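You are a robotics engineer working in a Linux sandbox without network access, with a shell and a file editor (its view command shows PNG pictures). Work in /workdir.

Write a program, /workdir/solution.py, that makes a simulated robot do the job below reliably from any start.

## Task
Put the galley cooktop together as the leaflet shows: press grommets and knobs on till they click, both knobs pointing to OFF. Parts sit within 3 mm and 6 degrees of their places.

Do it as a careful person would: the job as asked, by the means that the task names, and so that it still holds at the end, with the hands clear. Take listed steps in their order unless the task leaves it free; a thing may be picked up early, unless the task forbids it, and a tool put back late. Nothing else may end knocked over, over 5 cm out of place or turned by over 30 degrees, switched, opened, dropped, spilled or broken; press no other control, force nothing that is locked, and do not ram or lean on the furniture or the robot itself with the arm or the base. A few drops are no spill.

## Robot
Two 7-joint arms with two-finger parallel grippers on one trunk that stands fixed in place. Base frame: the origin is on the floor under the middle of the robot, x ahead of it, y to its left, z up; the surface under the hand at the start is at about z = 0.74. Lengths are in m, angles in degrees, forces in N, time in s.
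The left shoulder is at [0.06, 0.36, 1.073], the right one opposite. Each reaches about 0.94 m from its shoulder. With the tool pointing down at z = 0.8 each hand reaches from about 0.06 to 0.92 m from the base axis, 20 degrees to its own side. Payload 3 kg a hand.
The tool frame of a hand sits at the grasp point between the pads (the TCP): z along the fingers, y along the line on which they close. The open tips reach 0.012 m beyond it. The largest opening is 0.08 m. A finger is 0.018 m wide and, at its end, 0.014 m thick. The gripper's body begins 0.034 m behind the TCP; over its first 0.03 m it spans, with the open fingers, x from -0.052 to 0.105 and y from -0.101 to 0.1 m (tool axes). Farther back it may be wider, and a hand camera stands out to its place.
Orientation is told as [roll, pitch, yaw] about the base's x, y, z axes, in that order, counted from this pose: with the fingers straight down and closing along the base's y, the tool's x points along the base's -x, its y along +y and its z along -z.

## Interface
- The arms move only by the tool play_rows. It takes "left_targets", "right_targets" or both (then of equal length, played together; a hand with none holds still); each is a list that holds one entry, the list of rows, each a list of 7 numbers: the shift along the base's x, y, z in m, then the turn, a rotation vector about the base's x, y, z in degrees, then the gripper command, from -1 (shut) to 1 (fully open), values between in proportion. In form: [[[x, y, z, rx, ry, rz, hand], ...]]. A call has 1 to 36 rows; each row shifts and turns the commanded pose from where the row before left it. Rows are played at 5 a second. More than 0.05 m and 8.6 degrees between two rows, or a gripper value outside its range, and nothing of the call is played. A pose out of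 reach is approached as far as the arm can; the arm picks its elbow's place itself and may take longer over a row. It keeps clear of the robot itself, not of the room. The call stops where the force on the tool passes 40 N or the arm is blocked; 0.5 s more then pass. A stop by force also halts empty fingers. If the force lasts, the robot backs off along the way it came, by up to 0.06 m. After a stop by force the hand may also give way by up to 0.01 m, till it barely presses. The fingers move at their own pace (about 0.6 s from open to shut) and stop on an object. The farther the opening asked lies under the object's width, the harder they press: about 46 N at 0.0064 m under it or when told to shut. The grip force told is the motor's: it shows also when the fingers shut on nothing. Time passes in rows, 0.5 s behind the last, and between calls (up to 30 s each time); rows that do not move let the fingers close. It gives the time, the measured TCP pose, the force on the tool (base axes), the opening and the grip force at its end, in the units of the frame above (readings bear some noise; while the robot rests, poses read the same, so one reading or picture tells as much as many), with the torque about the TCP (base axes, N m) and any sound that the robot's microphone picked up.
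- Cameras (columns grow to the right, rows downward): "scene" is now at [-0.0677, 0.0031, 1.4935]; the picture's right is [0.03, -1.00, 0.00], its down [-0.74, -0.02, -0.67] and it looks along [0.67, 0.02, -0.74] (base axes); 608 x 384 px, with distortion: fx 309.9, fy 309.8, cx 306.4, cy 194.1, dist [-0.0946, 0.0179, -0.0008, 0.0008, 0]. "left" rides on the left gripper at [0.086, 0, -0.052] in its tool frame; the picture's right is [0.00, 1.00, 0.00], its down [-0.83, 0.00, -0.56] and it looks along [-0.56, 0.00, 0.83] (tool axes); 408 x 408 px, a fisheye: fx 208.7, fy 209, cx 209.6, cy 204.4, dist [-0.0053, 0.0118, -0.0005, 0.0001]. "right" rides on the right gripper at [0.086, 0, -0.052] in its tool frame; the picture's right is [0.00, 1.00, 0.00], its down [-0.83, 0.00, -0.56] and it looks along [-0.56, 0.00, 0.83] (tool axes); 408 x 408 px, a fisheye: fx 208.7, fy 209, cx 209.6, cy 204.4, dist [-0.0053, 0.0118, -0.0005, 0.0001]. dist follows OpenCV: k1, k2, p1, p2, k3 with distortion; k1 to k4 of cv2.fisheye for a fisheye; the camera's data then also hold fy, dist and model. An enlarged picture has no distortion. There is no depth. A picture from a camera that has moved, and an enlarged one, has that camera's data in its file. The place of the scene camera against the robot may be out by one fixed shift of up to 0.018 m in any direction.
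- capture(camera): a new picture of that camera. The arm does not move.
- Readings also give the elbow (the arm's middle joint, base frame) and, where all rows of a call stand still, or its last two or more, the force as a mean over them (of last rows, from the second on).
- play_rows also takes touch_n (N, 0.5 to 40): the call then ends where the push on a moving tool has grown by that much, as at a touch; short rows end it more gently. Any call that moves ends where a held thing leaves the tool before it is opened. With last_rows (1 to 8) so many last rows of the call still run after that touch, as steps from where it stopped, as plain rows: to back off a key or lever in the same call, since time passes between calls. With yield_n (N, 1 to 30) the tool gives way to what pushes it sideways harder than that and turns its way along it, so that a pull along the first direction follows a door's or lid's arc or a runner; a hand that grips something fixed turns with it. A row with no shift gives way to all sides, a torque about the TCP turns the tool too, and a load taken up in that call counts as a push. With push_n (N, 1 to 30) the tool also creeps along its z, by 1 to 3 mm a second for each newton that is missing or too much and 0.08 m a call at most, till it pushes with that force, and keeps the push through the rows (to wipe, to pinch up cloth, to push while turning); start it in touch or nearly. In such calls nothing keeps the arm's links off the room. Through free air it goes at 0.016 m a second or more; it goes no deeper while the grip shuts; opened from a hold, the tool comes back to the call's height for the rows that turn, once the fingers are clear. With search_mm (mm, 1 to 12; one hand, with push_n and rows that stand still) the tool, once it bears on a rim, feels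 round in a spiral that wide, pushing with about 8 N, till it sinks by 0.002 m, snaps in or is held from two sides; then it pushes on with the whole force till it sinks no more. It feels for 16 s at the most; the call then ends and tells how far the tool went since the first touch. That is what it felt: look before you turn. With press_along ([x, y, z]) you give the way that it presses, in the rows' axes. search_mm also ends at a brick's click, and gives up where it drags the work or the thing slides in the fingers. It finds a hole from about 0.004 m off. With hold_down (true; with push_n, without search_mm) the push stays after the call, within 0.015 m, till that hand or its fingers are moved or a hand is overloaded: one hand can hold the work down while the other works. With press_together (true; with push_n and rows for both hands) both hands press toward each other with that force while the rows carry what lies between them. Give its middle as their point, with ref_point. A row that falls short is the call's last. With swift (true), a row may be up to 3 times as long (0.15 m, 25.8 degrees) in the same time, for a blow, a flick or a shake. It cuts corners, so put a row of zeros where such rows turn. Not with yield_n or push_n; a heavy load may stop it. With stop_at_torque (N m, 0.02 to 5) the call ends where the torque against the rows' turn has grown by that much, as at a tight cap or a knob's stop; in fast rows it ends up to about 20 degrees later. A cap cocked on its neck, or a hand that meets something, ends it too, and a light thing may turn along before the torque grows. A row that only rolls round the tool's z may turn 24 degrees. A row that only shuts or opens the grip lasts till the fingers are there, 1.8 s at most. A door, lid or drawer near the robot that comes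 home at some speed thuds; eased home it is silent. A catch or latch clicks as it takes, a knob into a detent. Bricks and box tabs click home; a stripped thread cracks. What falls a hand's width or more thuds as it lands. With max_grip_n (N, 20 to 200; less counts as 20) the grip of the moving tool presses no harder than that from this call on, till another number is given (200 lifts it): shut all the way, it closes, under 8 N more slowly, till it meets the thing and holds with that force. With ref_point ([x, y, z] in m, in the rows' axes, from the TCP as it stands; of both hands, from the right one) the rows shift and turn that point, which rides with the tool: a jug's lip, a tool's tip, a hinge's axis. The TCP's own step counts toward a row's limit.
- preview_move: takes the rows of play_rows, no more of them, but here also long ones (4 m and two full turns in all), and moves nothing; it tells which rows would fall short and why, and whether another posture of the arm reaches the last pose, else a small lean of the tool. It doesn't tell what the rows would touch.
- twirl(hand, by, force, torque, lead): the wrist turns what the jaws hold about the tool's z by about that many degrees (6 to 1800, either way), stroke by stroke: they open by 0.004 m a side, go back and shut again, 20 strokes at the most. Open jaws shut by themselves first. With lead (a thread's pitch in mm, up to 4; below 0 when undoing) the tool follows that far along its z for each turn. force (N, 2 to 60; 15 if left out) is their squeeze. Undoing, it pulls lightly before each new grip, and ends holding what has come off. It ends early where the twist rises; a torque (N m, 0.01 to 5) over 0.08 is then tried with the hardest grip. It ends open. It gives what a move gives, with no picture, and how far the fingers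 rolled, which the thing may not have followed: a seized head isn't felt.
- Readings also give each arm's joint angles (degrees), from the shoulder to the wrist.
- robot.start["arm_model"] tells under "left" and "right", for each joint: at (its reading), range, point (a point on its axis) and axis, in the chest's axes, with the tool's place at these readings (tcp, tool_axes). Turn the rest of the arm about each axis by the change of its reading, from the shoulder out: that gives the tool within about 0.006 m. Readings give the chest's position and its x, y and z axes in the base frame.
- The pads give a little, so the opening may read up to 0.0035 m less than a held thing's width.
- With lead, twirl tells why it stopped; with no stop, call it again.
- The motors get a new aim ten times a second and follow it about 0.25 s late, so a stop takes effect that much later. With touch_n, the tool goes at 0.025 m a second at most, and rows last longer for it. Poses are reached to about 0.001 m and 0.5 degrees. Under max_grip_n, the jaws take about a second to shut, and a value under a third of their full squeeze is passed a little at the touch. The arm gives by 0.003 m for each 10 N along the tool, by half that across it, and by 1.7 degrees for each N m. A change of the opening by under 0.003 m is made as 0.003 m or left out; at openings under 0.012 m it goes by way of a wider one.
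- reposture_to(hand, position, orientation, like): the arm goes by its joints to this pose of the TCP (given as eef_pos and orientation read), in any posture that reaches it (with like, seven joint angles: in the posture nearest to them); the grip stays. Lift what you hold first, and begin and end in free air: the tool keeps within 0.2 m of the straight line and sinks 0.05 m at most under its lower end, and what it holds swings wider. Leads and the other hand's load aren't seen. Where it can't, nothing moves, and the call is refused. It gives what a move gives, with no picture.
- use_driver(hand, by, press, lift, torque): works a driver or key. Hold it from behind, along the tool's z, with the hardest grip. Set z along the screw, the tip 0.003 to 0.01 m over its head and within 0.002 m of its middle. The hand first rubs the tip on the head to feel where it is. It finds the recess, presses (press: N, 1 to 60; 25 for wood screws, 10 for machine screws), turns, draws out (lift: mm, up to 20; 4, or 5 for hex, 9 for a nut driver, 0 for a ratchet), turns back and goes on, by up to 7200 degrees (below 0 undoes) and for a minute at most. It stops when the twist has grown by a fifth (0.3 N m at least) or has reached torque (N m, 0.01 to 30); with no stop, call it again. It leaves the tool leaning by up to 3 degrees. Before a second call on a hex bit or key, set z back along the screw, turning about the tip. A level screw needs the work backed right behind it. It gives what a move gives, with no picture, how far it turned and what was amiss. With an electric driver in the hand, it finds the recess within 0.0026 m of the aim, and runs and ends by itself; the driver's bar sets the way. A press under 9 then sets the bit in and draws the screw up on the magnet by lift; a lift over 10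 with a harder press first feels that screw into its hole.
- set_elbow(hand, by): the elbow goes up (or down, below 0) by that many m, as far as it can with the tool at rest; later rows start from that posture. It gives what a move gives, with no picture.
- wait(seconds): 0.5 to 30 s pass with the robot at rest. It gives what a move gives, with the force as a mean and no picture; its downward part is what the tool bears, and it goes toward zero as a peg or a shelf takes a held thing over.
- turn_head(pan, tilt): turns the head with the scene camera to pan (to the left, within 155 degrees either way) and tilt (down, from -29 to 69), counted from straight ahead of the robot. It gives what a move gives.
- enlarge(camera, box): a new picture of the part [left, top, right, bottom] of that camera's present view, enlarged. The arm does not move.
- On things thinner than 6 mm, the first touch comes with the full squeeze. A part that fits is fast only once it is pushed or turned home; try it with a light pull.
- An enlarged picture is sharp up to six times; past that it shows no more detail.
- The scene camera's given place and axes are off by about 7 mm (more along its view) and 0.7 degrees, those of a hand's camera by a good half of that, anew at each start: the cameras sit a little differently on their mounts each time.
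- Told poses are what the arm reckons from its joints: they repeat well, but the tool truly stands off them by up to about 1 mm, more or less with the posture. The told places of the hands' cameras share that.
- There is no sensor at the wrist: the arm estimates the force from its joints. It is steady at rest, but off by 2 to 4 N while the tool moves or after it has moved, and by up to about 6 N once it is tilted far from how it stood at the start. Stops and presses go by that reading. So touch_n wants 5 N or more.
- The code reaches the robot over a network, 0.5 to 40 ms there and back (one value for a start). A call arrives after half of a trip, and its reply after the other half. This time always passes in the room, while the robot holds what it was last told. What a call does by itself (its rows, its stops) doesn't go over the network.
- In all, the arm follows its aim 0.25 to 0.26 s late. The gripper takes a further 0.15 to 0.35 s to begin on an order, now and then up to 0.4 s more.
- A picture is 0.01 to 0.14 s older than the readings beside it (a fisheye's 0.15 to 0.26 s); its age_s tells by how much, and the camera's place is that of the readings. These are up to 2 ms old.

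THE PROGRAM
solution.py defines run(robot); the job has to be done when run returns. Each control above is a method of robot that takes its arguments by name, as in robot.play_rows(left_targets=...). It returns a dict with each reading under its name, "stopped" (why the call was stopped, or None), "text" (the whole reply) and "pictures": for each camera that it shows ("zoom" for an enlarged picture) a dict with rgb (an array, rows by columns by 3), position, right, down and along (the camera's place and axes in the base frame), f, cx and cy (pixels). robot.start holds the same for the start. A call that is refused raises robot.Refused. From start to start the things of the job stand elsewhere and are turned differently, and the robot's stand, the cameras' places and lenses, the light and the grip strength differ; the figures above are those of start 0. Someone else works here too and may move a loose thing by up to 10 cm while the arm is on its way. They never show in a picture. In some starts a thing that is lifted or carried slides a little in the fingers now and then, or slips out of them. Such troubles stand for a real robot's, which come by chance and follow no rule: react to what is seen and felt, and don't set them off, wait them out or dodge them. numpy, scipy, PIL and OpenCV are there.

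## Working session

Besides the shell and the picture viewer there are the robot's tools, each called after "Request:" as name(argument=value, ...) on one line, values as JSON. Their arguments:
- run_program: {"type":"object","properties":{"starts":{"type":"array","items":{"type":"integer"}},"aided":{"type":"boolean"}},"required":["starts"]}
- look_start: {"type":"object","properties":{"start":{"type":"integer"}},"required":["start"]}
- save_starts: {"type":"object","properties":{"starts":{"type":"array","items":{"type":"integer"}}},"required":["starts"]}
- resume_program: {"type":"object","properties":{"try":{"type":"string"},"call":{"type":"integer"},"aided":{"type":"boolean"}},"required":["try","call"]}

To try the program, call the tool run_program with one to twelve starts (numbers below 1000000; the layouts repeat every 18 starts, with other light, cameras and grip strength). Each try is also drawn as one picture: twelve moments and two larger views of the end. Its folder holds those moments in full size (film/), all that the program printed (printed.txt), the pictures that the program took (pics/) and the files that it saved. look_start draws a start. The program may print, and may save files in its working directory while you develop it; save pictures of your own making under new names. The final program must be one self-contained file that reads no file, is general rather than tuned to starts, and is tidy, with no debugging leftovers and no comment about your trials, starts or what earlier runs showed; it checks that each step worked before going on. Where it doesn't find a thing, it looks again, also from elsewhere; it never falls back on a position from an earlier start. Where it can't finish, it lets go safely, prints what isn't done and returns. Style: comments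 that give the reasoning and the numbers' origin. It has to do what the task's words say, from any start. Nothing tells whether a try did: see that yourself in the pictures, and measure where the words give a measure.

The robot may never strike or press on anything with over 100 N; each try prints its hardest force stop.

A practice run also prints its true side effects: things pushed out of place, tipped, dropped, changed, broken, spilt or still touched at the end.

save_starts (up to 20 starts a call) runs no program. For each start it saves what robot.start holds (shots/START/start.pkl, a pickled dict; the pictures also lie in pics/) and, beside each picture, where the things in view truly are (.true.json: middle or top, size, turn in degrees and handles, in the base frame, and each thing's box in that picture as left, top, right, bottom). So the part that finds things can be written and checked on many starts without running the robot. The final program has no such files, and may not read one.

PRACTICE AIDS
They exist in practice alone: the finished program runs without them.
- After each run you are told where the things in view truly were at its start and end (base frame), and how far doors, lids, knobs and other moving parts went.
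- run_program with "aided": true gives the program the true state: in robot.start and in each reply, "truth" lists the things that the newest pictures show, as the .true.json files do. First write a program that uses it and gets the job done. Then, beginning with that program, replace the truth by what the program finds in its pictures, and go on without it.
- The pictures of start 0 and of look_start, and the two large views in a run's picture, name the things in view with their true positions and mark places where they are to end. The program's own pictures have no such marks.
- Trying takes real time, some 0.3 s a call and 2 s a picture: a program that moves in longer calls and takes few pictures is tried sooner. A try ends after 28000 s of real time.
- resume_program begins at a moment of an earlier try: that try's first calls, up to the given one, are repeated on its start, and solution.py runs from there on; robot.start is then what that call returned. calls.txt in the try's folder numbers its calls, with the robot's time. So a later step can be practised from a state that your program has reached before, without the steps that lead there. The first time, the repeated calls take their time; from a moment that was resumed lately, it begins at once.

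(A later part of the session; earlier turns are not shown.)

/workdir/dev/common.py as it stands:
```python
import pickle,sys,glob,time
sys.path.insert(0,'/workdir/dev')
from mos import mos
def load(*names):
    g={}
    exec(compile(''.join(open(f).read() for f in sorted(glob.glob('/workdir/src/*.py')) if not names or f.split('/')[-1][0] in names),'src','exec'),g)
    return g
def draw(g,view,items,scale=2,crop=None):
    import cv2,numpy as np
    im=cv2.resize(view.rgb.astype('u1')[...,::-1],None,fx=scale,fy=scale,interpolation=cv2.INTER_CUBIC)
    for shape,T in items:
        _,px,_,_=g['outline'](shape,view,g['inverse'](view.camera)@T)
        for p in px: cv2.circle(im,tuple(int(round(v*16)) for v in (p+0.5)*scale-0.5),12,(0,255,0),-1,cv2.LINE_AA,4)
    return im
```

```bash
cd /workdir; cat dev/explib.py dev/pads2.py dev/truth.py dev/mos.py; cat solution.py | head -80; ls runs runs/008_start3 runs/007_start1 runs/009_start21; cat runs/008_start3/printed.txt | head -120
```

```text
import numpy as np, cv2, time, pickle
from scipy.spatial.transform import Rotation as Rot
R0=np.diag([-1.,1.,-1.])
def rpy(r,p,y): return Rot.from_euler('xyz',[r,p,y],degrees=True).as_matrix()@R0
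class Arm:
    def __init__(s,robot,side):
        s.robot=robot; s.side=side; s.g=robot.start[side+'_gripper_width']/0.04-1; s.g=min(1,s.g); s.read(robot.start); s.cp=s.p.copy(); s.cR=s.R.copy()
    def read(s,r):
        s.r=r; s.p=np.array(r[s.side+'_eef_pos'],float); s.R=rpy(*r[s.side+'_orientation'])
        s.w=r[s.side+'_gripper_width']; s.f=np.array(r[s.side+'_contact_force']); s.q=r[s.side+'_joint angles']
    def rows(s,rows,**k):
        r=s.robot.play_rows(**{s.side+'_targets':[[list(map(float,x)) for x in rows]]},**k); s.read(r)
        for x in rows: s.cp=s.cp+np.array(x[:3]); s.cR=Rot.from_rotvec(x[3:6],degrees=True).as_matrix()@s.cR
        if r['stopped']: print('STOP',r['stopped'])
        if r['stopped'] or 'push_n' in k: s.cp=s.p.copy(); s.cR=s.R.copy()
        return r
    def move(s,p=None,R=None,w=None,step=0.04,astep=8,**k):
        if w is not None: s.g=w/0.04-1
        d=np.zeros(3) if p is None else np.array(p)-s.cp
        rv=np.zeros(3) if R is None else Rot.from_matrix(R@s.cR.T).as_rotvec(degrees=True)
        n=max(1,int(np.ceil(max(np.linalg.norm(d)/step,np.linalg.norm(rv)/astep))))
        rows=[[*(d/n),*(rv/n),s.g]]*n+[[0]*6+[s.g]]
        for i in range(0,len(rows),36):
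            r=s.rows(rows[i:i+36],**k)
            if r['stopped']: break
        return r
    def cam(s):
        return s.p+s.R@np.array([0.086,0,-0.052]), s.R@np.array([[0,1,0],[-0.8274,0,-0.5617],[-0.5617,0,0.8274]]).T
    def zoom(s,P,half,name=None):
        c,C=s.cam(); v=C.T@(np.array(P)-c); d=np.linalg.norm(v); th=np.arccos(v[2]/d); r=np.hypot(v[0],v[1])+1e-9
        pic=s.robot.start['pictures'].get(s.side) or dict(cx=209,cy=204,f=209)
        u=pic['cx']+pic['f']*th*v[0]/r; w=pic['cy']+pic['f']*th*v[1]/r; h=max(pic['f']*half/d,12)
        box=[int(max(0,u-h)),int(max(0,w-h)),int(min(408,u+h)),int(min(408,w+h))]
        r=s.robot.enlarge(camera=s.side,box=box); z=r['pictures']['zoom']
        if name:
            cv2.imwrite(name+'.png',z['rgb'][...,::-1]); pickle.dump(dict(z,tool=(s.p,s.R),truth=r.get('truth'),box=box),open(name+'.pkl','wb'))
        return z
    def aim(s,P,dist,yaw=0,pitch=0):
        R=rpy(0,pitch,yaw); c=np.array(P)-dist*(R@np.array([-0.5617,0,0.8274]))
        s.move(c-R@np.array([0.086,0,-0.052]),R)
from common import *
g=load('a','b','c','d'); globals().update(g)
np.set_printoptions(suppress=True,precision=2,linewidth=200)
exec(open('pads.py').read().split('hands=[]')[0].split('linewidth=200)')[1])
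hands=pickle.load(open('hands.pkl','rb'))
# line, directions in which it may move
LINES=[([(8,3,10),(8,12,10)],[(.5,0,.86)]),([(9,8.5,8),(9,8.5,-4)],[(0,1,0),(.86,0,-.5)]),([(-9,2.5,-5.5),(-9,8,-5.5)],[(.5,0,.86)]),([(-8,0,-5.5),(-3,0,-5.5)],[(0,1,0)]),([(9,-1,8.5),(9,-1,6)],[(0,1,0)])]
NP=sum(len(d) for _,d in LINES)
pairs=[];spec=[];init=[]
for h,(ps,m,T0) in enumerate(hands):
    vs=[View(p,m,screens=[(screen(p['w']),toolT(p))]) for p in ps]; use=[vs[i] for i in(0,1,3,4,5,6)]
    def seen(x): return [inverse(v.told@m@pose(x[4:7],x[7:]))@nudged(T0,x[:3],(0,0,x[3])) for v in use]
    x=settle([(COOKTOP,v) for v in use],seen,[.003,.003,.0001,.0003,.004,.004,.004,.012,.012,.012],np.array([4,4,4,3,3,3,2,2,1.5,1,1,1,1])*MM)
    m=m@pose(x[4:7],x[7:]); T=nudged(T0,x[:3],(0,0,x[3])); init.append((m,T)); print(vec(m),vec(inverse(T0)@T))
    for v in use: v.camera=v.told@m; pairs.append((COOKTOP,v)); spec.append((h,None))
    for i in(0,2,4):
        p=ps[i]; v=View(p,m)
        for s in(1,-1):
            k=0
            for line,dirs in LINES:
                L=(np.array(line,float)+[0,p['w']*500,0])*[1,s,1]
                pairs.append((Shape(.7,lines=[L]),v)); spec.append((h,(toolT(p),k,np.array(dirs)*[1,s,1]))); k+=len(dirs)
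def seen(x):
    out=[]; ms=[init[h][0]@pose(y[4:7],y[7:10]) for h,y in enumerate(x[NP:].reshape(-1,13))]; Ts=[nudged(init[h][1],y[:3],(0,0,y[3])) for h,y in enumerate(x[NP:].reshape(-1,13))]
    for (sh,v),(h,pad) in zip(pairs,spec):
        c=inverse(v.told@ms[h])
        out.append(c@Ts[h] if pad is None else c@pad[0]@pose(x[NP+13*h+10:NP+13*h+13])@pose(x[pad[1]:pad[1]+len(pad[2])]@pad[2]))
    return out
x=settle(pairs,seen,[.002]*NP+[.002,.002,.0007,.002,.003,.003,.003,.01,.01,.01,.001,.001,.001]*6,np.array([3,3,3,2.5,2.5,2,2,1.5,1.5,1,1,1,.7,.7])*MM)
k=0; new=[]
for line,dirs in LINES:
    new.append(np.array(line)+1000*x[k:k+len(dirs)]@np.array(dirs)); k+=len(dirs); print(new[-1].round(2).tolist())
ims=[]; out=[]
for h,y in enumerate(x[NP:].reshape(-1,13)):
    m=init[h][0]@pose(y[4:7],y[7:10]); T=nudged(init[h][1],y[:3],(0,0,y[3])); print(vec(m),vec(inverse(hands[h][2])@T),y[10:]*1000); out.append((hands[h][0],m,T))
    p=hands[h][0][2 if h%2 else 0]; ims.append(draw(g,View(p,m),[(Shape(1,lines=[(L+[0,p['w']*500,0])*[1,s,1] for L in new for s in(1,-1)]),toolT(p)@pose(y[10:]))],1.5)[150:450])
pickle.dump(out,open('hands2.pkl','wb'))
mos(ims,'m.png',3)
import json,glob,pickle,sys
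def truth(s):
    seen={}
    for f in sorted(glob.glob(f'/workdir/shots/{s}/pics/*.true.json')):
        for t in json.load(open(f))['things']:
            seen[(t['name'],tuple(t.get('centre',[])))]=t
    return sorted(seen.values(),key=lambda t:t['name'])
if __name__=='__main__':
    for s in range(18):
        print('---',s)
        st=pickle.load(open(f'/workdir/shots/{s}/start.pkl','rb'))
        print(st['left_eef_pos'],st['left_orientation'],st['right_eef_pos'],st['right_orientation'],st['text'].split('\n')[-1])
        for t in truth(s):
            if t['name'] in('cooktop body','cooktop kit board','galley cooktop leaflet','pan support') or t['tilt']>0 or s<0:
                print('  ',t['name'],t['centre'],t['size'],t['yaw'],t['tilt'],{k:v for k,v in t.items() if k not in('name','centre','size','yaw','tilt','box','foot_top_z')})
        print('   n',len(truth(s)), set(t['name'] for t in truth(s)) - {'pan support','large burner crown','large burner disc','small burner crown','small burner disc','knob bezel','rubber grommet','cooktop knob','cooktop body','cooktop kit board','galley cooktop leaflet'})
import cv2,numpy as np,sys
def mos(files,out,cols=4,scale=1):
    ims=[cv2.imread(f) if isinstance(f,str) else f for f in files]
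    ims=[cv2.resize(i,None,fx=scale,fy=scale,interpolation=cv2.INTER_CUBIC) if scale!=1 else i for i in ims]
    h=max(i.shape[0] for i in ims); w=max(i.shape[1] for i in ims)
    rows=(len(ims)+cols-1)//cols
    m=np.zeros((rows*h,cols*w,3),np.uint8)
    for k,i in enumerate(ims):
        m[k//cols*h:k//cols*h+i.shape[0],k%cols*w:k%cols*w+i.shape[1]]=i
        if isinstance(files[k],str): cv2.putText(m,files[k].split('/')[-1][:-4],(k%cols*w+3,k//cols*h+14),0,0.5,(0,255,0),1)
    cv2.imwrite(out,m)
if __name__=='__main__':
    mos(sys.argv[3:],sys.argv[1],int(sys.argv[2]))
import numpy as np, cv2, time, pickle
from scipy.spatial.transform import Rotation as Rot
R0=np.diag([-1.,1.,-1.])
def rpy(r,p,y): return Rot.from_euler('xyz',[r,p,y],degrees=True).as_matrix()@R0
class Arm:
    def __init__(s,robot,side):
        s.robot=robot; s.side=side; s.g=robot.start[side+'_gripper_width']/0.04-1; s.g=min(1,s.g); s.read(robot.start); s.cp=s.p.copy(); s.cR=s.R.copy()
    def read(s,r):
        s.r=r; s.p=np.array(r[s.side+'_eef_pos'],float); s.R=rpy(*r[s.side+'_orientation'])
        s.w=r[s.side+'_gripper_width']; s.f=np.array(r[s.side+'_contact_force']); s.q=r[s.side+'_joint angles']
    def rows(s,rows,**k):
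        r=s.robot.play_rows(**{s.side+'_targets':[[list(map(float,x)) for x in rows]]},**k); s.read(r)
        for x in rows: s.cp=s.cp+np.array(x[:3]); s.cR=Rot.from_rotvec(x[3:6],degrees=True).as_matrix()@s.cR
        if r['stopped']: print('STOP',r['stopped'])
        if r['stopped'] or 'push_n' in k: s.cp=s.p.copy(); s.cR=s.R.copy()
        return r
    def move(s,p=None,R=None,w=None,step=0.04,astep=8,**k):
        if w is not None: s.g=w/0.04-1
        d=np.zeros(3) if p is None else np.array(p)-s.cp
        rv=np.zeros(3) if R is None else Rot.from_matrix(R@s.cR.T).as_rotvec(degrees=True)
        n=max(1,int(np.ceil(max(np.linalg.norm(d)/step,np.linalg.norm(rv)/astep))))
        rows=[[*(d/n),*(rv/n),s.g]]*n+[[0]*6+[s.g]]
        for i in range(0,len(rows),36):
            r=s.rows(rows[i:i+36],**k)
            if r['stopped']: break
        return r
    def cam(s):
        return s.p+s.R@np.array([0.086,0,-0.052]), s.R@np.array([[0,1,0],[-0.8274,0,-0.5617],[-0.5617,0,0.8274]]).T
    def zoom(s,P,half,name=None):
        c,C=s.cam(); v=C.T@(np.array(P)-c); d=np.linalg.norm(v); th=np.arccos(v[2]/d); r=np.hypot(v[0],v[1])+1e-9
        pic=s.robot.start['pictures'].get(s.side) or dict(cx=209,cy=204,f=209)
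        u=pic['cx']+pic['f']*th*v[0]/r; w=pic['cy']+pic['f']*th*v[1]/r; h=max(pic['f']*half/d,12)
        box=[int(max(0,u-h)),int(max(0,w-h)),int(min(408,u+h)),int(min(408,w+h))]
        r=s.robot.enlarge(camera=s.side,box=box); z=r['pictures']['zoom']
        if name:
            cv2.imwrite(name+'.png',z['rgb'][...,::-1]); pickle.dump(dict(z,tool=(s.p,s.R),truth=r.get('truth'),box=box),open(name+'.pkl','wb'))
        return z
    def aim(s,P,dist,yaw=0,pitch=0):
        R=rpy(0,pitch,yaw); c=np.array(P)-dist*(R@np.array([-0.5617,0,0.8274]))
        s.move(c-R@np.array([0.086,0,-0.052]),R)
def run(robot):
    R=Arm(robot,'right'); L=Arm(robot,'left'); data={}
    T={x['name']:x for x in robot.start['truth']}
    B=np.array(T['cooktop body']['centre']); B[2]=0.797
    L.move([0.36,0.5,1.1],step=0.048)
    for A,sg in((R,-1),(L,1)):
        vs=[]
        def shot(box):
            z=robot.enlarge(camera=A.side,box=box)['pictures']['zoom']; vs.append(dict(z,tool=(A.p,A.R),w=A.w,box=box))
        A.move([B[0]-0.03,B[1]+sg*0.06,0.87],rpy(0,0,0),step=0.048); A.rows([[0]*6+[A.g]]*2)
        shot([105,200,315,360]); shot([100,90,320,310])
        A.move(w=0.04); A.rows([[0]*6+[A.g]]*2); shot([140,215,280,355])
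        for yaw in (-sg*90,-sg*180):
            A.move([B[0]-0.02,B[1]+sg*0.03,0.90],rpy(0,0,yaw),w=0.08); A.rows([[0]*6+[A.g]]*2); shot([100,90,320,310]); shot([105,200,315,360])
        data[A.side]=vs
        if sg<0: A.move([0.4,-0.5,1.0],step=0.048)
    pickle.dump(data,open('data.pkl','wb'))
runs:
002_start1
003_start3
004_start3
005_start3
006_start3
007_start1
007_start11
007_start12
007_start17
007_start5
007_start9
008_start3
009_start21
009_start22
009_start24

runs/007_start1:
calls.txt
data.pkl
film
film.png
pics
printed.txt
solution.py

runs/008_start3:
b_after.pkl
b_after.png
b_hover.pkl
b_hover.png
c_after.pkl
c_after.png
c_hover.pkl
c_hover.png
calls.txt
d_after.pkl
d_after.png
d_hover.pkl
d_hover.png
film
film.png
g1_after.pkl
g1_after.png
g1_hover.pkl
g1_hover.png
g1_in.pkl
g1_in.png
g2_after.pkl
g2_after.png
g2_hover.pkl
g2_hover.png
g2_in.pkl
g2_in.png
g2b_after.pkl
g2b_after.png
k_after.pkl
k_after.png
k_hover.pkl
k_hover.png
k_pre.pkl
k_pre.png
log.txt
pics
printed.txt
s_after.pkl
s_after.png
s_after2.pkl
s_after2.png
s_hover.pkl
s_hover.png
solution.py

runs/009_start21:
calls.txt
data.pkl
film
film.png
pics
printed.txt
solution.py
STOP stopped in row 3 (right hand): it sank and bears again, or is held from two sides; the commanded pose is now the measured one
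STOP stopped in row 4 (right hand): the force on the tool passed its limit at 40 N (the readings are from after the stop); the commanded pose is now the measured one
STOP stopped in row 5 (right hand): the force on the tool changed by as much as was asked; the commanded pose now lies on the row's line, as far along as the tool got
STOP stopped in row 3 (right hand): it sank and bears again, or is held from two sides; the commanded pose is now the measured one
STOP stopped in row 5 (right hand): the force on the tool changed by as much as was asked; the commanded pose now lies on the row's line, as far along as the tool got
STOP stopped in row 5 (right hand): the force on the tool passed its limit at 40 N (the readings are from after the stop); the commanded pose is now the measured one
STOP stopped in row 6 (right hand): the force on the tool changed by as much as was asked; the commanded pose now lies on the row's line, as far along as the tool got
STOP stopped in row 2 (right hand): the force on the tool changed by as much as was asked; the commanded pose now lies on the row's line, as far along as the tool got
STOP stopped in row 3 (right hand): it sank and bears again, or is held from two sides; the commanded pose is now the measured one
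STOP stopped in row 7 (left hand): the force on the tool changed by as much as was asked; the commanded pose now lies on the row's line, as far along as the tool got
STOP stopped in row 3 (left hand): it sank and bears again, or is held from two sides; the commanded pose is now the measured one
STOP stopped in row 8 (right hand): the force on the tool changed by as much as was asked; the commanded pose now lies on the row's line, as far along as the tool got
STOP stopped in row 3 (right hand): it sank and bears again, or is held from two sides; the commanded pose is now the measured one
STOP stopped in row 6 (right hand): the force on the tool changed by as much as was asked; the commanded pose now lies on the row's line, as far along as the tool got
STOP stopped in row 3 (right hand): it sank and bears again, or is held from two sides; the commanded pose is now the measured one
```

View /workdir/start0/pics/000_scene.png

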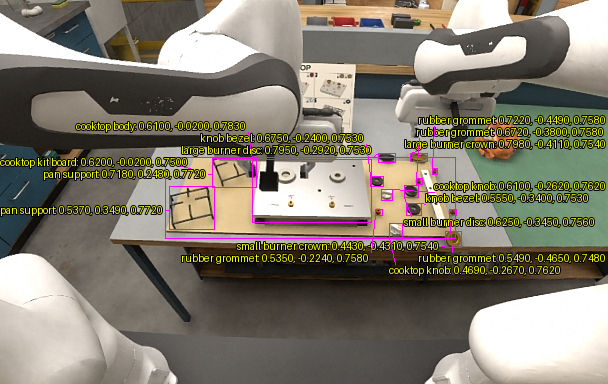

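```bash
cd /workdir; sed -n '/^def run/,$p' runs/008_start3/solution.py; cut -c1-260 runs/008_start3/log.txt | head -70; sed -n '/^def run/,$p' runs/007_start1/solution.py
```

```text
def run(robot):
    R=Arm(robot,'right'); L=Arm(robot,'left'); log=open('log.txt','w')
    def say(n,r):
        log.write('== '+n+'\n'+'\n'.join(l for l in r['text'].split('\n') if not any(k in l for k in('joint','elbow','chest','left_' if n[0]!='L' else 'right_','head pan','truth')))+'\n'+str({k:v for k,v in r.items() if k not in('text','pictures','truth') and 'left' not in k and 'right' not in k and 'chest' not in k})+'\n'); log.flush()
    B=np.array([0.46,0.03,0.797])
    L.move([0.36,0.5,1.0],step=0.048)
    def pick(A,p,yaw,w0,w1,n,grip=20):
        A.move([p[0],p[1],0.87],rpy(0,0,yaw),w=w0,step=0.048); A.move(p,step=0.03)
        A.g=w1/0.04-1; say(n+' grip',A.rows([[0]*6+[A.g]]*2,max_grip_n=grip)); A.move([p[0],p[1],0.87]); say(n+' lifted',A.r)
    def over(A,p,yaw,n):
        A.move([p[0],p[1],0.87],rpy(0,0,yaw),step=0.048); A.move(p,step=0.02); A.zoom(A.p-[0,0,0.015],0.035,n+'_hover')
    def leave(A,w,n):
        A.g=w/0.04-1; A.rows([[0]*6+[A.g]]); A.move(A.cp+[0,0,0.02]); z=A.zoom(A.p-[0,0,0.03],0.04,n+'_after')
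        log.write(str([t for t in pickle.load(open(n+'_after.pkl','rb'))['truth'] if 'leaf' not in t['name'] and 'board' not in t['name']])+'\n'); A.move([*A.cp[:2],0.87])
    S=lambda A,k:[[0]*6+[A.g]]*k
    # grommet 1: search
    pick(R,[0.333,-0.389,0.770],90,0.03,0.0,'g1')
    over(R,B+[0.0895,-0.1395,0.024],0,'g1')
    say('g1 search',R.rows(S(R,3),push_n=15,search_mm=4)); R.zoom(R.p-[0,0,0.015],0.035,'g1_in')
    say('g1 push',R.rows(S(R,8),push_n=30))
    leave(R,0.03,'g1')
    # grommet 2: plain rows
    pick(R,[0.657,-0.283,0.761],0,0.03,0.015,'g2')
    over(R,B+[-0.0255,-0.0245,0.024],0,'g2')
    say('g2 touch',R.rows([[0,0,-0.003,0,0,0,R.g]]*5,touch_n=8)); R.zoom(R.p-[0,0,0.015],0.035,'g2_in')
    say('g2 search',R.rows(S(R,3),push_n=10,search_mm=4))
    leave(R,0.03,'g2')
    R.move(B+[-0.0255,-0.0245,0.035],w=0.0); R.rows(S(R,2))
    say('g2 touch top',R.rows([[0,0,-0.004,0,0,0,R.g]]*5,touch_n=6))
    say('g2 press',R.rows(S(R,10),push_n=30))
    leave(R,0.03,'g2b')
    # small crown, disc
    pick(R,[0.512,-0.2,0.770],90,0.07,0.0,'c',40)
    over(R,B+[0.032,-0.082,0.035],0,'c')
    say('c touch',R.rows([[0,0,-0.003,0,0,0,R.g]]*6,touch_n=6))
    say('c search',R.rows(S(R,3),push_n=10,search_mm=4))
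    leave(R,0.06,'c')
    pick(R,[0.475,-0.295,0.767],0,0.07,0.0,'d',40)
    over(R,B+[0.032,-0.082,0.046],0,'d')
    say('d touch',R.rows([[0,0,-0.003,0,0,0,R.g]]*6,touch_n=6))
    say('d search',R.rows(S(R,3),push_n=10,search_mm=4))
    leave(R,0.06,'d')
    # support
    pick(L,[0.554-0.04*np.cos(np.radians(-2)),0.402-0.04*np.sin(np.radians(-2)),0.797],-2,0.03,0.0,'Ls',40)
    R.move([0.4,-0.29,0.9],step=0.048)
    L.move([*L.cp[:2],0.92]); L.move(B+[0.032-0.04,-0.082,0.12],rpy(0,0,0),step=0.048); L.move(B+[0.032-0.04,-0.082,0.063],step=0.02); L.zoom(L.p-[-0.04,0,0.04],0.1,'s_hover')
    say('Ls touch',L.rows([[0,0,-0.003,0,0,0,L.g]]*7,touch_n=6))
    say('Ls search',L.rows(S(L,3),push_n=10,search_mm=4))
    leave(L,0.03,'s'); L.move([*L.cp[:2],0.92]); L.zoom(B+[0.032,-0.082,0.02],0.1,'s_after2'); L.move([0.36,0.5,1.0],step=0.048)
    # bezel, knob
    pick(R,[0.405,-0.29,0.7625],0,0.065,0.0,'b',40)
    over(R,B+[-0.086,-0.06,0.037],0,'b')
    say('b touch',R.rows([[0,0,-0.003,0,0,0,R.g]]*9,touch_n=6))
    say('b search',R.rows(S(R,3),push_n=10,search_mm=4))
    leave(R,0.06,'b')
    R.move([0.335,-0.29,0.87],rpy(0,0,-35),step=0.048); R.zoom([0.335,-0.29,0.77],0.04,'k_pre')
    pick(R,[0.335,-0.29,0.772],-35,0.04,0.0,'k',60)
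    over(R,B+[-0.086,-0.06,0.046],0,'k')
    say('k touch',R.rows([[0,0,-0.003,0,0,0,R.g]]*6,touch_n=6))
    say('k search',R.rows(S(R,3),push_n=30,search_mm=4))
    leave(R,0.04,'k')
    R.move([0.4,-0.4,0.95],step=0.048)
== g1 grip
clock: 11.5
right_eef_pos: [0.3332, -0.3884, 0.7708]
right_orientation: [0.1, 0.2, 89.9]
right_contact_force: [-1.3, -0.4, 0.3]
right_mean force: [-1.29, -0.32, 0.38]
right_moment: [0.03, -0.14, -0.02]
right_gripper_width: 0.0115
right_grasp_force: 16.8
{'stopped': None, 'clock': 11.5, 'head pan, tilt': [1.2, 53.9]}
== g1 lifted
clock: 13.3
right_eef_pos: [0.3329, -0.3887, 0.8705]
right_orientation: [0.0, 0.2, 89.8]
right_contact_force: [-1.9, -0.5, -0.8]
right_moment: [-0.07, -0.18, -0.07]
right_gripper_width: 0.0109
right_grasp_force: 18.1
{'stopped': None, 'clock': 13.3, 'head pan, tilt': [1.2, 53.9]}
== g1 search
clock: 20.5
right_eef_pos: [0.5509, -0.11, 0.8114]
right_orientation: [-0.1, -0.2, -0.2]
right_contact_force: [0.5, 1.0, 2.6]
right_mean force: [0.62, 0.0, 5.88]
right_moment: [-0.17, 0.32, -0.03]
right_gripper_width: 0.0161
right_grasp_force: 23.1
the right tool went since the first touch: [0.0006, -0.0009, -0.0053]
stopped in row 3 (right hand): it sank and bears again, or is held from two sides; the commanded pose is now the measured one
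{'stopped': 'stopped in row 3 (right hand): it sank and bears again, or is held from two sides; the commanded pose is now the measured one', 'clock': 20.5, 'head pan, tilt': [1.2, 53.9]}
== g1 push
clock: 21.9
right_eef_pos: [0.5516, -0.1101, 0.8095]
right_orientation: [-0.2, -0.2, -0.3]
right_contact_force: [0.3, 0.4, 2.1]
right_mean force: [-2.29, 0.01, 16.0]
right_moment: [-0.17, 0.21, -0.04]
right_gripper_width: 0.0164
right_grasp_force: 20.2
stops so far: 1, the hardest at 40 N
stopped in row 4 (right hand): the force on the tool passed its limit at 40 N (the readings are from after the stop); the commanded pose is now the measured one
{'stopped': 'stopped in row 4 (right hand): the force on the tool passed its limit at 40 N (the readings are from after the stop); the commanded pose is now the measured one', 'clock': 21.9, 'head pan, tilt': [1.2, 53.9], 'stops so far': '1, the hardest at 40 
[{'name': 'pan support', 'centre': [0.376, 0.409, 0.768], 'size': [0.122, 0.122, 0.047], 'yaw': 30.0, 'tilt': 4, 'foot_top_z': [0.74, 0.796]}, {'name': 'pan support', 'centre': [0.554, 0.402, 0.772], 'size': [0.122, 0.122, 0.047], 'yaw': 88.0, 'tilt': 0, 'foot
== g2 grip
clock: 29.9
right_eef_pos: [0.6576, -0.2831, 0.7605]
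right_orientation: [-0.1, -0.1, -0.2]
right_contact_force: [-1.3, 0.9, -0.8]
right_mean force: [-1.22, 0.87, -0.67]
right_moment: [-0.08, -0.17, 0.0]
right_gripper_width: 0.0139
right_grasp_force: 5.1
stops so far: 1, the hardest at 40 N
{'stopped': None, 'clock': 29.9, 'head pan, tilt': [1.2, 53.9], 'stops so far': '1, the hardest at 40 N'}
== g2 lifted
clock: 31.3
right_eef_pos: [0.6574, -0.2833, 0.8694]
right_orientation: [-0.2, -0.2, -0.2]
right_contact_force: [-0.3, -0.2, 0.6]
right_moment: [0.0, -0.09, -0.13]
right_gripper_width: 0.0139
right_grasp_force: 4.4
stops so far: 1, the hardest at 40 N
{'stopped': None, 'clock': 31.3, 'head pan, tilt': [1.2, 53.9], 'stops so far': '1, the hardest at 40 N'}
== g2 touch
clock: 36.5
right_eef_pos: [0.4357, 0.0053, 0.8104]
right_orientation: [-0.2, 0.0, 0.1]
right_contact_force: [0.8, -0.2, 1.0]
def run(robot):
    R=Arm(robot,'right'); L=Arm(robot,'left'); t=time.time(); data={}
    T={x['name']:x for x in robot.start['truth']}
    B=np.array(T['cooktop body']['centre']); B[2]=0.797
    def both(pl,pr):
        dl=np.array(pl)-L.cp; dr=np.array(pr)-R.cp; n=int(max(np.linalg.norm(dl),np.linalg.norm(dr))/0.048)+1
        r=robot.play_rows(left_targets=[[[*map(float,dl/n),0,0,0,1]]*n],right_targets=[[[*map(float,dr/n),0,0,0,1]]*n]); L.read(r); R.read(r); L.cp=np.array(pl,float); R.cp=np.array(pr,float)
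        print(r['text'])
    both([0.36,0.72,1.1],[0.36,-0.72,1.1])
    r=robot.turn_head(pan=4,tilt=53); print(r['text'][-200:], r['pictures'].keys())
    s=robot.capture(camera='scene')['pictures']['scene']; data['scene']=s
    def px(P):
        v=np.array([s['right'],s['down'],s['along']])@(np.array(P)-s['position']); x=v[:2]/v[2]; r2=x@x; x=x*(1+s['dist'][0]*r2+s['dist'][1]*r2*r2); return x*s['f']+[s['cx'],s['cy']]
    def zs(x0,x1,y0,y1):
        u=np.array([px([B[0]+x,B[1]+y,z]) for x in(x0,x1) for y in (y0,y1) for z in (0.74,0.8)])
        r=robot.enlarge(camera='scene',box=[float(max(0,u[:,0].min())),float(max(0,u[:,1].min())),float(min(608,u[:,0].max())),float(min(384,u[:,1].max()))])
        data.setdefault('truth',[]).append(r.get('truth')); return r['pictures']['zoom']
    data['tiles']=[zs(x0,x1,y0,y1) for x0,x1 in((-0.22,0.05),(-0.01,0.26)) for y0,y1 in((-0.54,-0.14),(-0.2,0.2),(0.14,0.54))]
    data['body']=zs(-0.14,0.14,-0.19,0.19); data['leaf']=zs(0.2,0.75,-0.35,0.35)
    print('survey',time.time()-t)
    for A,sg in((R,-1),(L,1)):
        vs=[]
        for yaw in ((0,90,180) if sg<0 else (0,-90,-180)):
            if yaw==0: A.move([B[0]-0.02,B[1]+sg*0.06,0.95],rpy(0,0,0),step=0.048)
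            else: A.rows([[0,0,0,0,0,np.sign(yaw)*22.5,A.g]]*4+[[0]*6+[A.g]])
            print(A.side,yaw,A.p,A.q,A.r['clock'],A.r['stopped'],[k for k in A.r if 'allow' in k and print(A.r[k])])
            z=A.zoom([B[0]-0.02,B[1]+sg*0.06,B[2]],0.13); vs.append(dict(z,tool=(A.p,A.R),w=A.w))
            if yaw==0:
                z=A.zoom(A.p,0.062); vs.append(dict(z,tool=(A.p,A.R),w=A.w))
        data[A.side]=vs
        if sg<0: A.move([0.4,-0.5,1.0],step=0.048)
    pickle.dump(data,open('data.pkl','wb')); print('all',time.time()-t)
```

```bash
cd /workdir; ls runs/007_start1/pics runs/002_start1/pics runs/003_start3/pics | head -80; cd dev; python truth.py | cut -c1-200 | head -120
```

```text
runs/002_start1/pics:
000_left.json
000_left.png
000_right.json
000_right.png
000_scene.json
000_scene.png

runs/003_start3/pics:
000_left.json
000_left.png
000_right.json
000_right.png
000_scene.json
000_scene.png
001_zoom.json
001_zoom.png
002_zoom.json
002_zoom.png
003_zoom.json
003_zoom.png
004_zoom.json
004_zoom.png
005_zoom.json
005_zoom.png
006_zoom.json
006_zoom.png
007_zoom.json
007_zoom.png
008_zoom.json
008_zoom.png
009_zoom.json
009_zoom.png
010_zoom.json
010_zoom.png
011_zoom.json
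011_zoom.png
012_zoom.json
012_zoom.png
013_zoom.json
013_zoom.png

runs/007_start1/pics:
000_left.json
000_left.png
000_right.json
000_right.png
000_scene.json
000_scene.png
004_scene.json
004_scene.png
005_zoom.json
005_zoom.png
006_zoom.json
006_zoom.png
007_zoom.json
007_zoom.png
008_zoom.json
008_zoom.png
009_zoom.json
009_zoom.png
010_zoom.json
010_zoom.png
011_zoom.json
011_zoom.png
012_zoom.json
012_zoom.png
015_zoom.json
015_zoom.png
016_zoom.json
016_zoom.png
018_zoom.json
018_zoom.png
020_zoom.json
020_zoom.png
024_zoom.json
024_zoom.png
025_zoom.json
025_zoom.png
027_zoom.json
--- 0
[0.3331, 0.0451, 1.1162] [0.0, 0.0, 0.0] [0.5134, -0.2973, 1.0742] [0.0, 0.0, -0.1] head pan, tilt: [1.8, 48.0]
   cooktop body [0.61, -0.02, 0.783] [0.34, 0.25, 0.068] -90.0 0 {}
   cooktop kit board [0.62, -0.02, 0.75] [0.86, 0.33, 0.021] -90.0 0 {}
   large burner crown [0.798, -0.411, 0.754] [0.058, 0.058, 0.021] 103.0 25 {}
   large burner disc [0.795, -0.292, 0.753] [0.058, 0.058, 0.015] -147.0 23 {}
   pan support [0.537, 0.349, 0.772] [0.122, 0.122, 0.047] -70.0 0 {}
   pan support [0.718, 0.248, 0.772] [0.122, 0.122, 0.047] 27.0 0 {}
   rubber grommet [0.549, -0.465, 0.748] [0.017, 0.017, 0.018] -172.0 90 {}
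   small burner crown [0.443, -0.431, 0.754] [0.044, 0.044, 0.021] 89.0 34 {}
   n 16 set()
--- 1
[0.567, 0.3312, 1.0264] [0.0, -0.1, 0.0] [0.6107, -0.1581, 1.0105] [0.0, 0.0, 0.0] head pan, tilt: [16.0, 56.0]
   cooktop body [0.41, 0.13, 0.783] [0.34, 0.25, 0.068] -90.0 0 {}
   cooktop knob [0.247, -0.238, 0.759] [0.034, 0.034, 0.026] 125.0 29 {}
   galley cooktop leaflet [0.763, 0.137, 0.873] [0.42, 0.193, 0.265] -88.0 0 {}
   knob bezel [0.248, 0.045, 0.751] [0.044, 0.044, 0.008] -91.0 19 {}
   pan support [0.334, 0.491, 0.772] [0.122, 0.122, 0.047] -94.0 0 {}
   pan support [0.553, 0.446, 0.772] [0.122, 0.122, 0.047] 112.0 0 {}
   rubber grommet [0.44, -0.308, 0.748] [0.017, 0.017, 0.018] 89.0 77 {}
   n 16 set()
--- 2
[0.6221, 0.2156, 1.0261] [0.0, 0.1, -0.1] [0.5745, -0.2637, 1.0902] [0.0, 0.0, 0.0] head pan, tilt: [11.7, 53.7]
   cooktop body [0.46, 0.13, 0.783] [0.34, 0.25, 0.068] -90.0 0 {}
   cooktop knob [0.293, 0.012, 0.758] [0.034, 0.034, 0.026] -174.0 21 {}
   cooktop knob [0.296, -0.125, 0.759] [0.034, 0.034, 0.026] -165.0 28 {}
   galley cooktop leaflet [0.811, 0.092, 0.873] [0.42, 0.193, 0.265] -83.0 0 {}
   pan support [0.398, 0.46, 0.772] [0.122, 0.122, 0.047] -21.0 0 {}
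   pan support [0.588, 0.436, 0.772] [0.122, 0.122, 0.047] 118.0 0 {}
   n 16 set()
--- 3
[0.6623, 0.129, 1.1097] [0.0, 0.1, -0.1] [0.5886, -0.3384, 1.0911] [-0.1, -0.1, 0.0] head pan, tilt: [1.2, 53.9]
   cooktop body [0.46, 0.03, 0.783] [0.34, 0.25, 0.068] -90.0 0 {}
   cooktop knob [0.296, 0.102, 0.759] [0.034, 0.034, 0.026] 111.0 25 {}
   galley cooktop leaflet [0.794, 0.011, 0.873] [0.42, 0.193, 0.265] -90.0 0 {}
   large burner disc [0.644, -0.379, 0.753] [0.058, 0.058, 0.015] -120.0 23 {}
   pan support [0.376, 0.409, 0.768] [0.122, 0.122, 0.047] 30.0 4 {}
   pan support [0.554, 0.402, 0.772] [0.122, 0.122, 0.047] 88.0 0 {}
   rubber grommet [0.409, -0.419, 0.748] [0.017, 0.017, 0.018] -28.0 90 {}
   rubber grommet [0.422, -0.334, 0.757] [0.017, 0.017, 0.018] 170.0 90 {}
   n 16 set()
--- 4
[0.57, 0.1272, 1.0582] [0.0, 0.0, -0.1] [0.4806, -0.3488, 1.0327] [0.0, 0.0, 0.0] head pan, tilt: [6.6, 54.2]
   cooktop body [0.46, 0.03, 0.783] [0.34, 0.25, 0.068] -90.0 0 {}
   cooktop kit board [0.47, 0.03, 0.75] [0.86, 0.33, 0.021] -90.0 0 {}
   cooktop knob [0.405, -0.411, 0.758] [0.034, 0.034, 0.026] -93.0 22 {}
   pan support [0.419, 0.394, 0.772] [0.122, 0.122, 0.047] -59.0 0 {}
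   pan support [0.622, 0.369, 0.768] [0.122, 0.122, 0.047] 80.0 4 {}
   rubber grommet [0.306, -0.416, 0.748] [0.017, 0.017, 0.018] 177.0 90 {}
   n 16 set()
--- 5
[0.6533, 0.191, 1.0191] [0.0, 0.0, 0.0] [0.5319, -0.3136, 1.1117] [0.0, 0.0, 0.0] head pan, tilt: [6.4, 49.7]
   cooktop body [0.61, 0.08, 0.783] [0.34, 0.25, 0.068] -90.0 0 {}
   cooktop kit board [0.62, 0.08, 0.75] [0.86, 0.33, 0.021] -90.0 0 {}
   cooktop knob [0.447, -0.334, 0.759] [0.034, 0.034, 0.026] -127.0 29 {}
   pan support [0.519, 0.386, 0.772] [0.122, 0.122, 0.047] 154.0 0 {}
   pan support [0.73, 0.351, 0.772] [0.122, 0.122, 0.047] 169.0 0 {}
   rubber grommet [0.654, -0.333, 0.758] [0.017, 0.017, 0.018] 56.0 7 {}
   rubber grommet [0.83, -0.167, 0.748] [0.017, 0.017, 0.018] 65.0 90 {}
   small burner crown [0.574, -0.362, 0.753] [0.044, 0.044, 0.021] -27.0 32 {}
   n 16 set()
--- 6
[0.4056, 0.0626, 1.0606] [0.0, -0.1, 0.0] [0.4703, -0.3013, 1.0918] [0.1, -0.1, -0.1] head pan, tilt: [8.1, 56.6]
   cooktop body [0.41, 0.03, 0.783] [0.34, 0.25, 0.068] -90.0 0 {}
   cooktop kit board [0.42, 0.03, 0.75] [0.86, 0.33, 0.021] -90.0 0 {}
   knob bezel [0.248, -0.035, 0.751] [0.044, 0.044, 0.008] -84.0 18 {}
   knob bezel [0.434, -0.405, 0.751] [0.044, 0.044, 0.008] -127.0 21 {}
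   pan support [0.33, 0.389, 0.768] [0.122, 0.122, 0.047] -56.0 4 {}
   pan support [0.509, 0.368, 0.772] [0.122, 0.122, 0.047] 24.0 0 {}
   rubber grommet [0.339, -0.348, 0.758] [0.017, 0.017, 0.018] -45.0 7 {}
   n 16 set()
--- 7
[0.5514, 0.1533, 1.0441] [0.0, 0.0, 0.0] [0.5378, -0.3154, 1.0301] [0.0, 0.0, 0.0] head pan, tilt: [4.2, 50.3]
   cooktop body [0.51, 0.08, 0.783] [0.34, 0.25, 0.068] -90.0 0 {}
   cooktop kit board [0.52, 0.08, 0.75] [0.86, 0.33, 0.021] -90.0 0 {}
   cooktop knob [0.496, -0.362, 0.758] [0.034, 0.034, 0.026] -37.0 21 {}
   knob bezel [0.417, -0.354, 0.752] [0.044, 0.044, 0.008] 66.0 21 {}
   large burner disc [0.698, -0.223, 0.752] [0.058, 0.058, 0.015] 160.0 19 {}
   pan support [0.479, 0.415, 0.772] [0.122, 0.122, 0.047] -43.0 0 {}
   pan support [0.679, 0.411, 0.768] [0.122, 0.122, 0.047] -31.0 4 {}
   n 16 set()
--- 8
[0.6356, 0.1056, 1.0996] [0.0, 0.0, 0.0] [0.529, -0.3535, 1.1034] [0.0, 0.1, 0.0] head pan, tilt: [-5.4, 54.7]
   cooktop body [0.46, -0.02, 0.783] [0.34, 0.25, 0.068] -90.0 0 {}
   cooktop knob [0.295, -0.02, 0.759] [0.034, 0.034, 0.026] -57.0 24 {}
   galley cooktop leaflet [0.817, 0.001, 0.873] [0.42, 0.193, 0.265] -91.0 0 {}
   pan support [0.379, 0.319, 0.772] [0.122, 0.122, 0.047] 177.0 0 {}
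   pan support [0.599, 0.293, 0.772] [0.122, 0.122, 0.047] 119.0 0 {}
   rubber grommet [0.39, -0.385, 0.757] [0.017, 0.017, 0.018] -174.0 90 {}
   rubber grommet [0.457, -0.462, 0.749] [0.017, 0.017, 0.018] 85.0 180 {}
   n 16 set()
--- 9
[0.5477, 0.1515, 1.0941] [0.0, 0.0, -0.1] [0.6227, -0.3119, 1.0148] [0.0, 0.0, 0.0] head pan, tilt: [12.7, 48.6]
   cooktop body [0.66, 0.13, 0.783] [0.34, 0.25, 0.068] -90.0 0 {}
   cooktop kit board [0.67, 0.13, 0.75] [0.86, 0.33, 0.021] -90.0 0 {}
   cooktop knob [0.494, -0.202, 0.758] [0.034, 0.034, 0.026] 25.0 23 {}
   pan support [0.573, 0.517, 0.768] [0.122, 0.122, 0.047] -131.0 4 {}
   pan support [0.765, 0.446, 0.772] [0.122, 0.122, 0.047] -128.0 0 {}
   rubber grommet [0.65, -0.284, 0.758] [0.017, 0.017, 0.018] -157.0 6 {}
   rubber grommet [0.553, -0.234, 0.757] [0.017, 0.017, 0.018] 10.0 90 {}
   n 16 set()
--- 10
[0.4882, 0.1911, 1.0188] [0.0, 0.0, 0.0] [0.597, -0.2427, 1.0718] [0.0, 0.0, -0.1] head pan, tilt: [6.9, 52.4]
   cooktop body [0.51, 0.13, 0.783] [0.34, 0.25, 0.068] -90.0 0 {}
   cooktop kit board [0.52, 0.13, 0.75] [0.86, 0.33, 0.021] -90.0 0 {}
   pan support [0.433, 0.384, 0.772] [0.122, 0.122, 0.047] 179.0 0 {}
   pan support [0.588, 0.47, 0.772] [0.122, 0.122, 0.047] -82.0 0 {}
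   rubber grommet [0.494, -0.314, 0.748] [0.017, 0.017, 0.018] -178.0 90 {}
   rubber grommet [0.582, -0.317, 0.748] [0.017, 0.017, 0.018] 1.0 90 {}
   n 16 set()
--- 11
[0.5592, 0.1219, 1.0158] [0.0, 0.1, 0.0] [0.4929, -0.4619, 1.0415] [0.0, 0.0, 0.0] head pan, tilt: [7.5, 55.9]
   cooktop body [0.41, 0.08, 0.783] [0.34, 0.25, 0.068] -90.0 0 {}
   cooktop knob [0.243, -0.204, 0.758] [0.034, 0.034, 0.026] -72.0 22 {}
   galley cooktop leaflet [0.743, 0.056, 0.873] [0.42, 0.193, 0.265] -89.0 0 {}
   knob bezel [0.425, -0.352, 0.752] [0.044, 0.044, 0.008] 142.0 23 {}
   pan support [0.309, 0.377, 0.772] [0.122, 0.122, 0.047] -66.0 0 {}
   pan support [0.569, 0.424, 0.772] [0.122, 0.122, 0.047] -47.0 0 {}
   rubber grommet [0.339, -0.371, 0.748] [0.017, 0.017, 0.018] -169.0 90 {}
   rubber grommet [0.234, -0.288, 0.748] [0.017, 0.017, 0.018] -97.0 90 {}
```

```bash
cd /workdir; cut -c1-330 runs/008_start3/log.txt | sed -n '70,330p' | grep -v -E "^\{'stopped|clock|moment|stops so far|orientation"; grep -rn -i "preview" --include=*.txt --include=*.py runs | head
```

```text
right_contact_force: [0.8, -0.2, 1.0]
right_gripper_width: 0.0158
right_grasp_force: 12.2
stopped in row 5 (right hand): the force on the tool changed by as much as was asked; the commanded pose now lies on the row's line, as far along as the tool got
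== g2 search
right_eef_pos: [0.4353, 0.0053, 0.8093]
right_contact_force: [-0.8, 0.6, 0.1]
right_mean force: [-0.3, -1.36, 8.71]
right_gripper_width: 0.0161
right_grasp_force: 9.2
the right tool went since the first touch: [-0.0004, 0.0, -0.001]
stopped in row 3 (right hand): it sank and bears again, or is held from two sides; the commanded pose is now the measured one
[{'name': 'pan support', 'centre': [0.376, 0.409, 0.768], 'size': [0.122, 0.122, 0.047], 'yaw': 30.0, 'tilt': 4, 'foot_top_z': [0.74, 0.796]}, {'name': 'pan support', 'centre': [0.554, 0.402, 0.772], 'size': [0.122, 0.122, 0.047], 'yaw': 88.0, 'tilt': 0, 'foot_top_z': [0.749, 0.796]}, {'name': 'large burner crown', 'centre': [0.
== g2 touch top
right_eef_pos: [0.4353, 0.0053, 0.8207]
right_contact_force: [-0.5, 0.5, 0.8]
right_gripper_width: 0.0
right_grasp_force: 18.7
stopped in row 5 (right hand): the force on the tool changed by as much as was asked; the commanded pose now lies on the row's line, as far along as the tool got
== g2 press
right_eef_pos: [0.435, 0.0054, 0.8193]
right_contact_force: [-6.9, -5.2, 28.2]
right_mean force: [-7.03, -4.95, 26.98]
right_gripper_width: 0.0
right_grasp_force: 18.7
heard: snap
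[{'name': 'pan support', 'centre': [0.376, 0.409, 0.768], 'size': [0.122, 0.122, 0.047], 'yaw': 30.0, 'tilt': 4, 'foot_top_z': [0.74, 0.796]}, {'name': 'pan support', 'centre': [0.554, 0.402, 0.772], 'size': [0.122, 0.122, 0.047], 'yaw': 88.0, 'tilt': 0, 'foot_top_z': [0.749, 0.796]}, {'name': 'large burner crown', 'centre': [0.
== c grip
right_eef_pos: [0.512, -0.1999, 0.7616]
right_contact_force: [-0.1, 1.4, 0.6]
right_mean force: [-0.32, 1.73, 0.87]
right_gripper_width: 0.0431
right_grasp_force: 41.8
== c lifted
right_eef_pos: [0.5119, -0.2, 0.8693]
right_contact_force: [0.0, 0.3, -0.4]
right_gripper_width: 0.0431
right_grasp_force: 42.2
== c touch
right_eef_pos: [0.492, -0.0522, 0.8203]
right_contact_force: [-1.0, 0.8, 1.5]
right_gripper_width: 0.0431
right_grasp_force: 42.4
stopped in row 6 (right hand): the force on the tool changed by as much as was asked; the commanded pose now lies on the row's line, as far along as the tool got
== c search
right_eef_pos: [0.4885, -0.0611, 0.8203]
right_contact_force: [0.5, -2.3, 8.6]
right_mean force: [-0.92, 0.85, 7.58]
right_gripper_width: 0.0431
right_grasp_force: 42.1
the right tool went since the first touch: [-0.0034, -0.0088, 0.0]
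[{'name': 'pan support', 'centre': [0.376, 0.409, 0.768], 'size': [0.122, 0.122, 0.047], 'yaw': 30.0, 'tilt': 4, 'foot_top_z': [0.74, 0.796]}, {'name': 'pan support', 'centre': [0.554, 0.402, 0.772], 'size': [0.122, 0.122, 0.047], 'yaw': 88.0, 'tilt': 0, 'foot_top_z': [0.749, 0.796]}, {'name': 'large burner crown', 'centre': [0.
== d grip
right_eef_pos: [0.4738, -0.2935, 0.7643]
right_contact_force: [0.2, 0.6, 1.1]
right_mean force: [0.1, 0.51, 1.23]
right_gripper_width: 0.0428
right_grasp_force: 42.1
== d lifted
right_eef_pos: [0.4731, -0.2942, 0.8673]
right_contact_force: [0.7, -0.1, -0.8]
right_gripper_width: 0.0428
right_grasp_force: 41.7
== d touch
right_eef_pos: [0.4911, -0.051, 0.844]
right_contact_force: [0.3, -0.4, 0.9]
right_gripper_width: 0.0425
right_grasp_force: 41.5
stopped in row 2 (right hand): the force on the tool changed by as much as was asked; the commanded pose now lies on the row's line, as far along as the tool got
== d search
right_eef_pos: [0.4904, -0.0533, 0.8317]
right_contact_force: [-1.0, 0.6, 3.0]
right_mean force: [0.18, 0.1, 6.92]
right_gripper_width: 0.0425
right_grasp_force: 40.4
the right tool went since the first touch: [-0.0005, -0.0023, -0.0124]
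stopped in row 3 (right hand): it sank and bears again, or is held from two sides; the commanded pose is now the measured one
[{'name': 'pan support', 'centre': [0.376, 0.41, 0.768], 'size': [0.122, 0.122, 0.047], 'yaw': 30.0, 'tilt': 4, 'foot_top_z': [0.74, 0.796]}, {'name': 'pan support', 'centre': [0.554, 0.402, 0.772], 'size': [0.122, 0.122, 0.047], 'yaw': 88.0, 'tilt': 0, 'foot_top_z': [0.749, 0.796]}, {'name': 'large burner crown', 'centre': [0.5
== Ls grip
left_eef_pos: [0.514, 0.4029, 0.7964]
left_contact_force: [0.0, -0.3, -0.5]
left_mean force: [-0.05, -0.39, -0.49]
left_gripper_width: 0.005
left_grasp_force: 42.5
== Ls lifted
left_eef_pos: [0.5134, 0.4029, 0.8698]
left_contact_force: [0.1, -0.7, -3.1]
left_gripper_width: 0.005
left_grasp_force: 41.8
== Ls touch
left_eef_pos: [0.4514, -0.0523, 0.8451]
left_contact_force: [-0.7, -1.8, -2.0]
left_gripper_width: 0.005
left_grasp_force: 41.5
stopped in row 7 (left hand): the force on the tool changed by as much as was asked; the commanded pose now lies on the row's line, as far along as the tool got
== Ls search
left_eef_pos: [0.4503, -0.0519, 0.845]
left_contact_force: [1.1, -1.5, -1.9]
left_mean force: [-1.32, -2.26, 5.85]
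left_gripper_width: 0.005
left_grasp_force: 41.9
the left tool went since the first touch: [-0.0014, 0.0005, 0.0003]
stopped in row 3 (left hand): it sank and bears again, or is held from two sides; the commanded pose is now the measured one
[{'name': 'pan support', 'centre': [0.376, 0.41, 0.768], 'size': [0.122, 0.122, 0.047], 'yaw': 30.0, 'tilt': 4, 'foot_top_z': [0.74, 0.796]}, {'name': 'pan support', 'centre': [0.491, -0.052, 0.821], 'size': [0.122, 0.122, 0.047], 'yaw': 90.0, 'tilt': 0, 'foot_top_z': [0.797, 0.845]}, {'name': 'large burner crown', 'centre': [0.
== b grip
right_eef_pos: [0.4048, -0.2898, 0.7615]
right_contact_force: [0.1, 0.1, 0.2]
right_mean force: [0.24, 0.06, 0.09]
right_gripper_width: 0.0431
right_grasp_force: 42.3
== b lifted
right_eef_pos: [0.4049, -0.2889, 0.8694]
right_contact_force: [-0.3, -0.1, -0.1]
right_gripper_width: 0.0431
right_grasp_force: 41.7
== b touch
right_eef_pos: [0.3742, -0.0299, 0.8163]
right_contact_force: [-1.2, 1.2, -1.2]
right_gripper_width: 0.0425
right_grasp_force: 40.5
stopped in row 8 (right hand): the force on the tool changed by as much as was asked; the commanded pose now lies on the row's line, as far along as the tool got
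== b search
right_eef_pos: [0.3739, -0.031, 0.8099]
right_contact_force: [-0.9, 2.4, -0.2]
right_mean force: [-1.25, 0.74, 5.4]
right_gripper_width: 0.0425
right_grasp_force: 40.1
the right tool went since the first touch: [-0.0003, -0.0009, 0.0]
stopped in row 3 (right hand): it sank and bears again, or is held from two sides; the commanded pose is now the measured one
[{'name': 'pan support', 'centre': [0.376, 0.41, 0.768], 'size': [0.122, 0.122, 0.047], 'yaw': 30.0, 'tilt': 4, 'foot_top_z': [0.74, 0.796]}, {'name': 'pan support', 'centre': [0.491, -0.052, 0.821], 'size': [0.122, 0.122, 0.047], 'yaw': 90.0, 'tilt': 0, 'foot_top_z': [0.797, 0.845]}, {'name': 'large burner crown', 'centre': [0.
== k grip
right_eef_pos: [0.3348, -0.2904, 0.7726]
right_contact_force: [0.0, -0.7, 0.7]
right_mean force: [-0.04, -0.63, 0.75]
right_gripper_width: 0.0325
right_grasp_force: 41.9
== k lifted
right_eef_pos: [0.3344, -0.2899, 0.87]
right_contact_force: [0.3, -0.7, 0.5]
right_gripper_width: 0.0325
right_grasp_force: 42.1
== k touch
right_eef_pos: [0.3738, -0.0305, 0.8307]
right_contact_force: [0.5, -0.1, -0.1]
right_gripper_width: 0.0325
right_grasp_force: 41.9
stopped in row 6 (right hand): the force on the tool changed by as much as was asked; the commanded pose now lies on the row's line, as far along as the tool got
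== k search
runs/005_start3/calls.txt:70:70 62.0 s preview_move
runs/005_start3/solution.py:66:    print(robot.preview_move(right_targets=[[[0.3,0.3,-0.2,0,0,0,1]]]))
```

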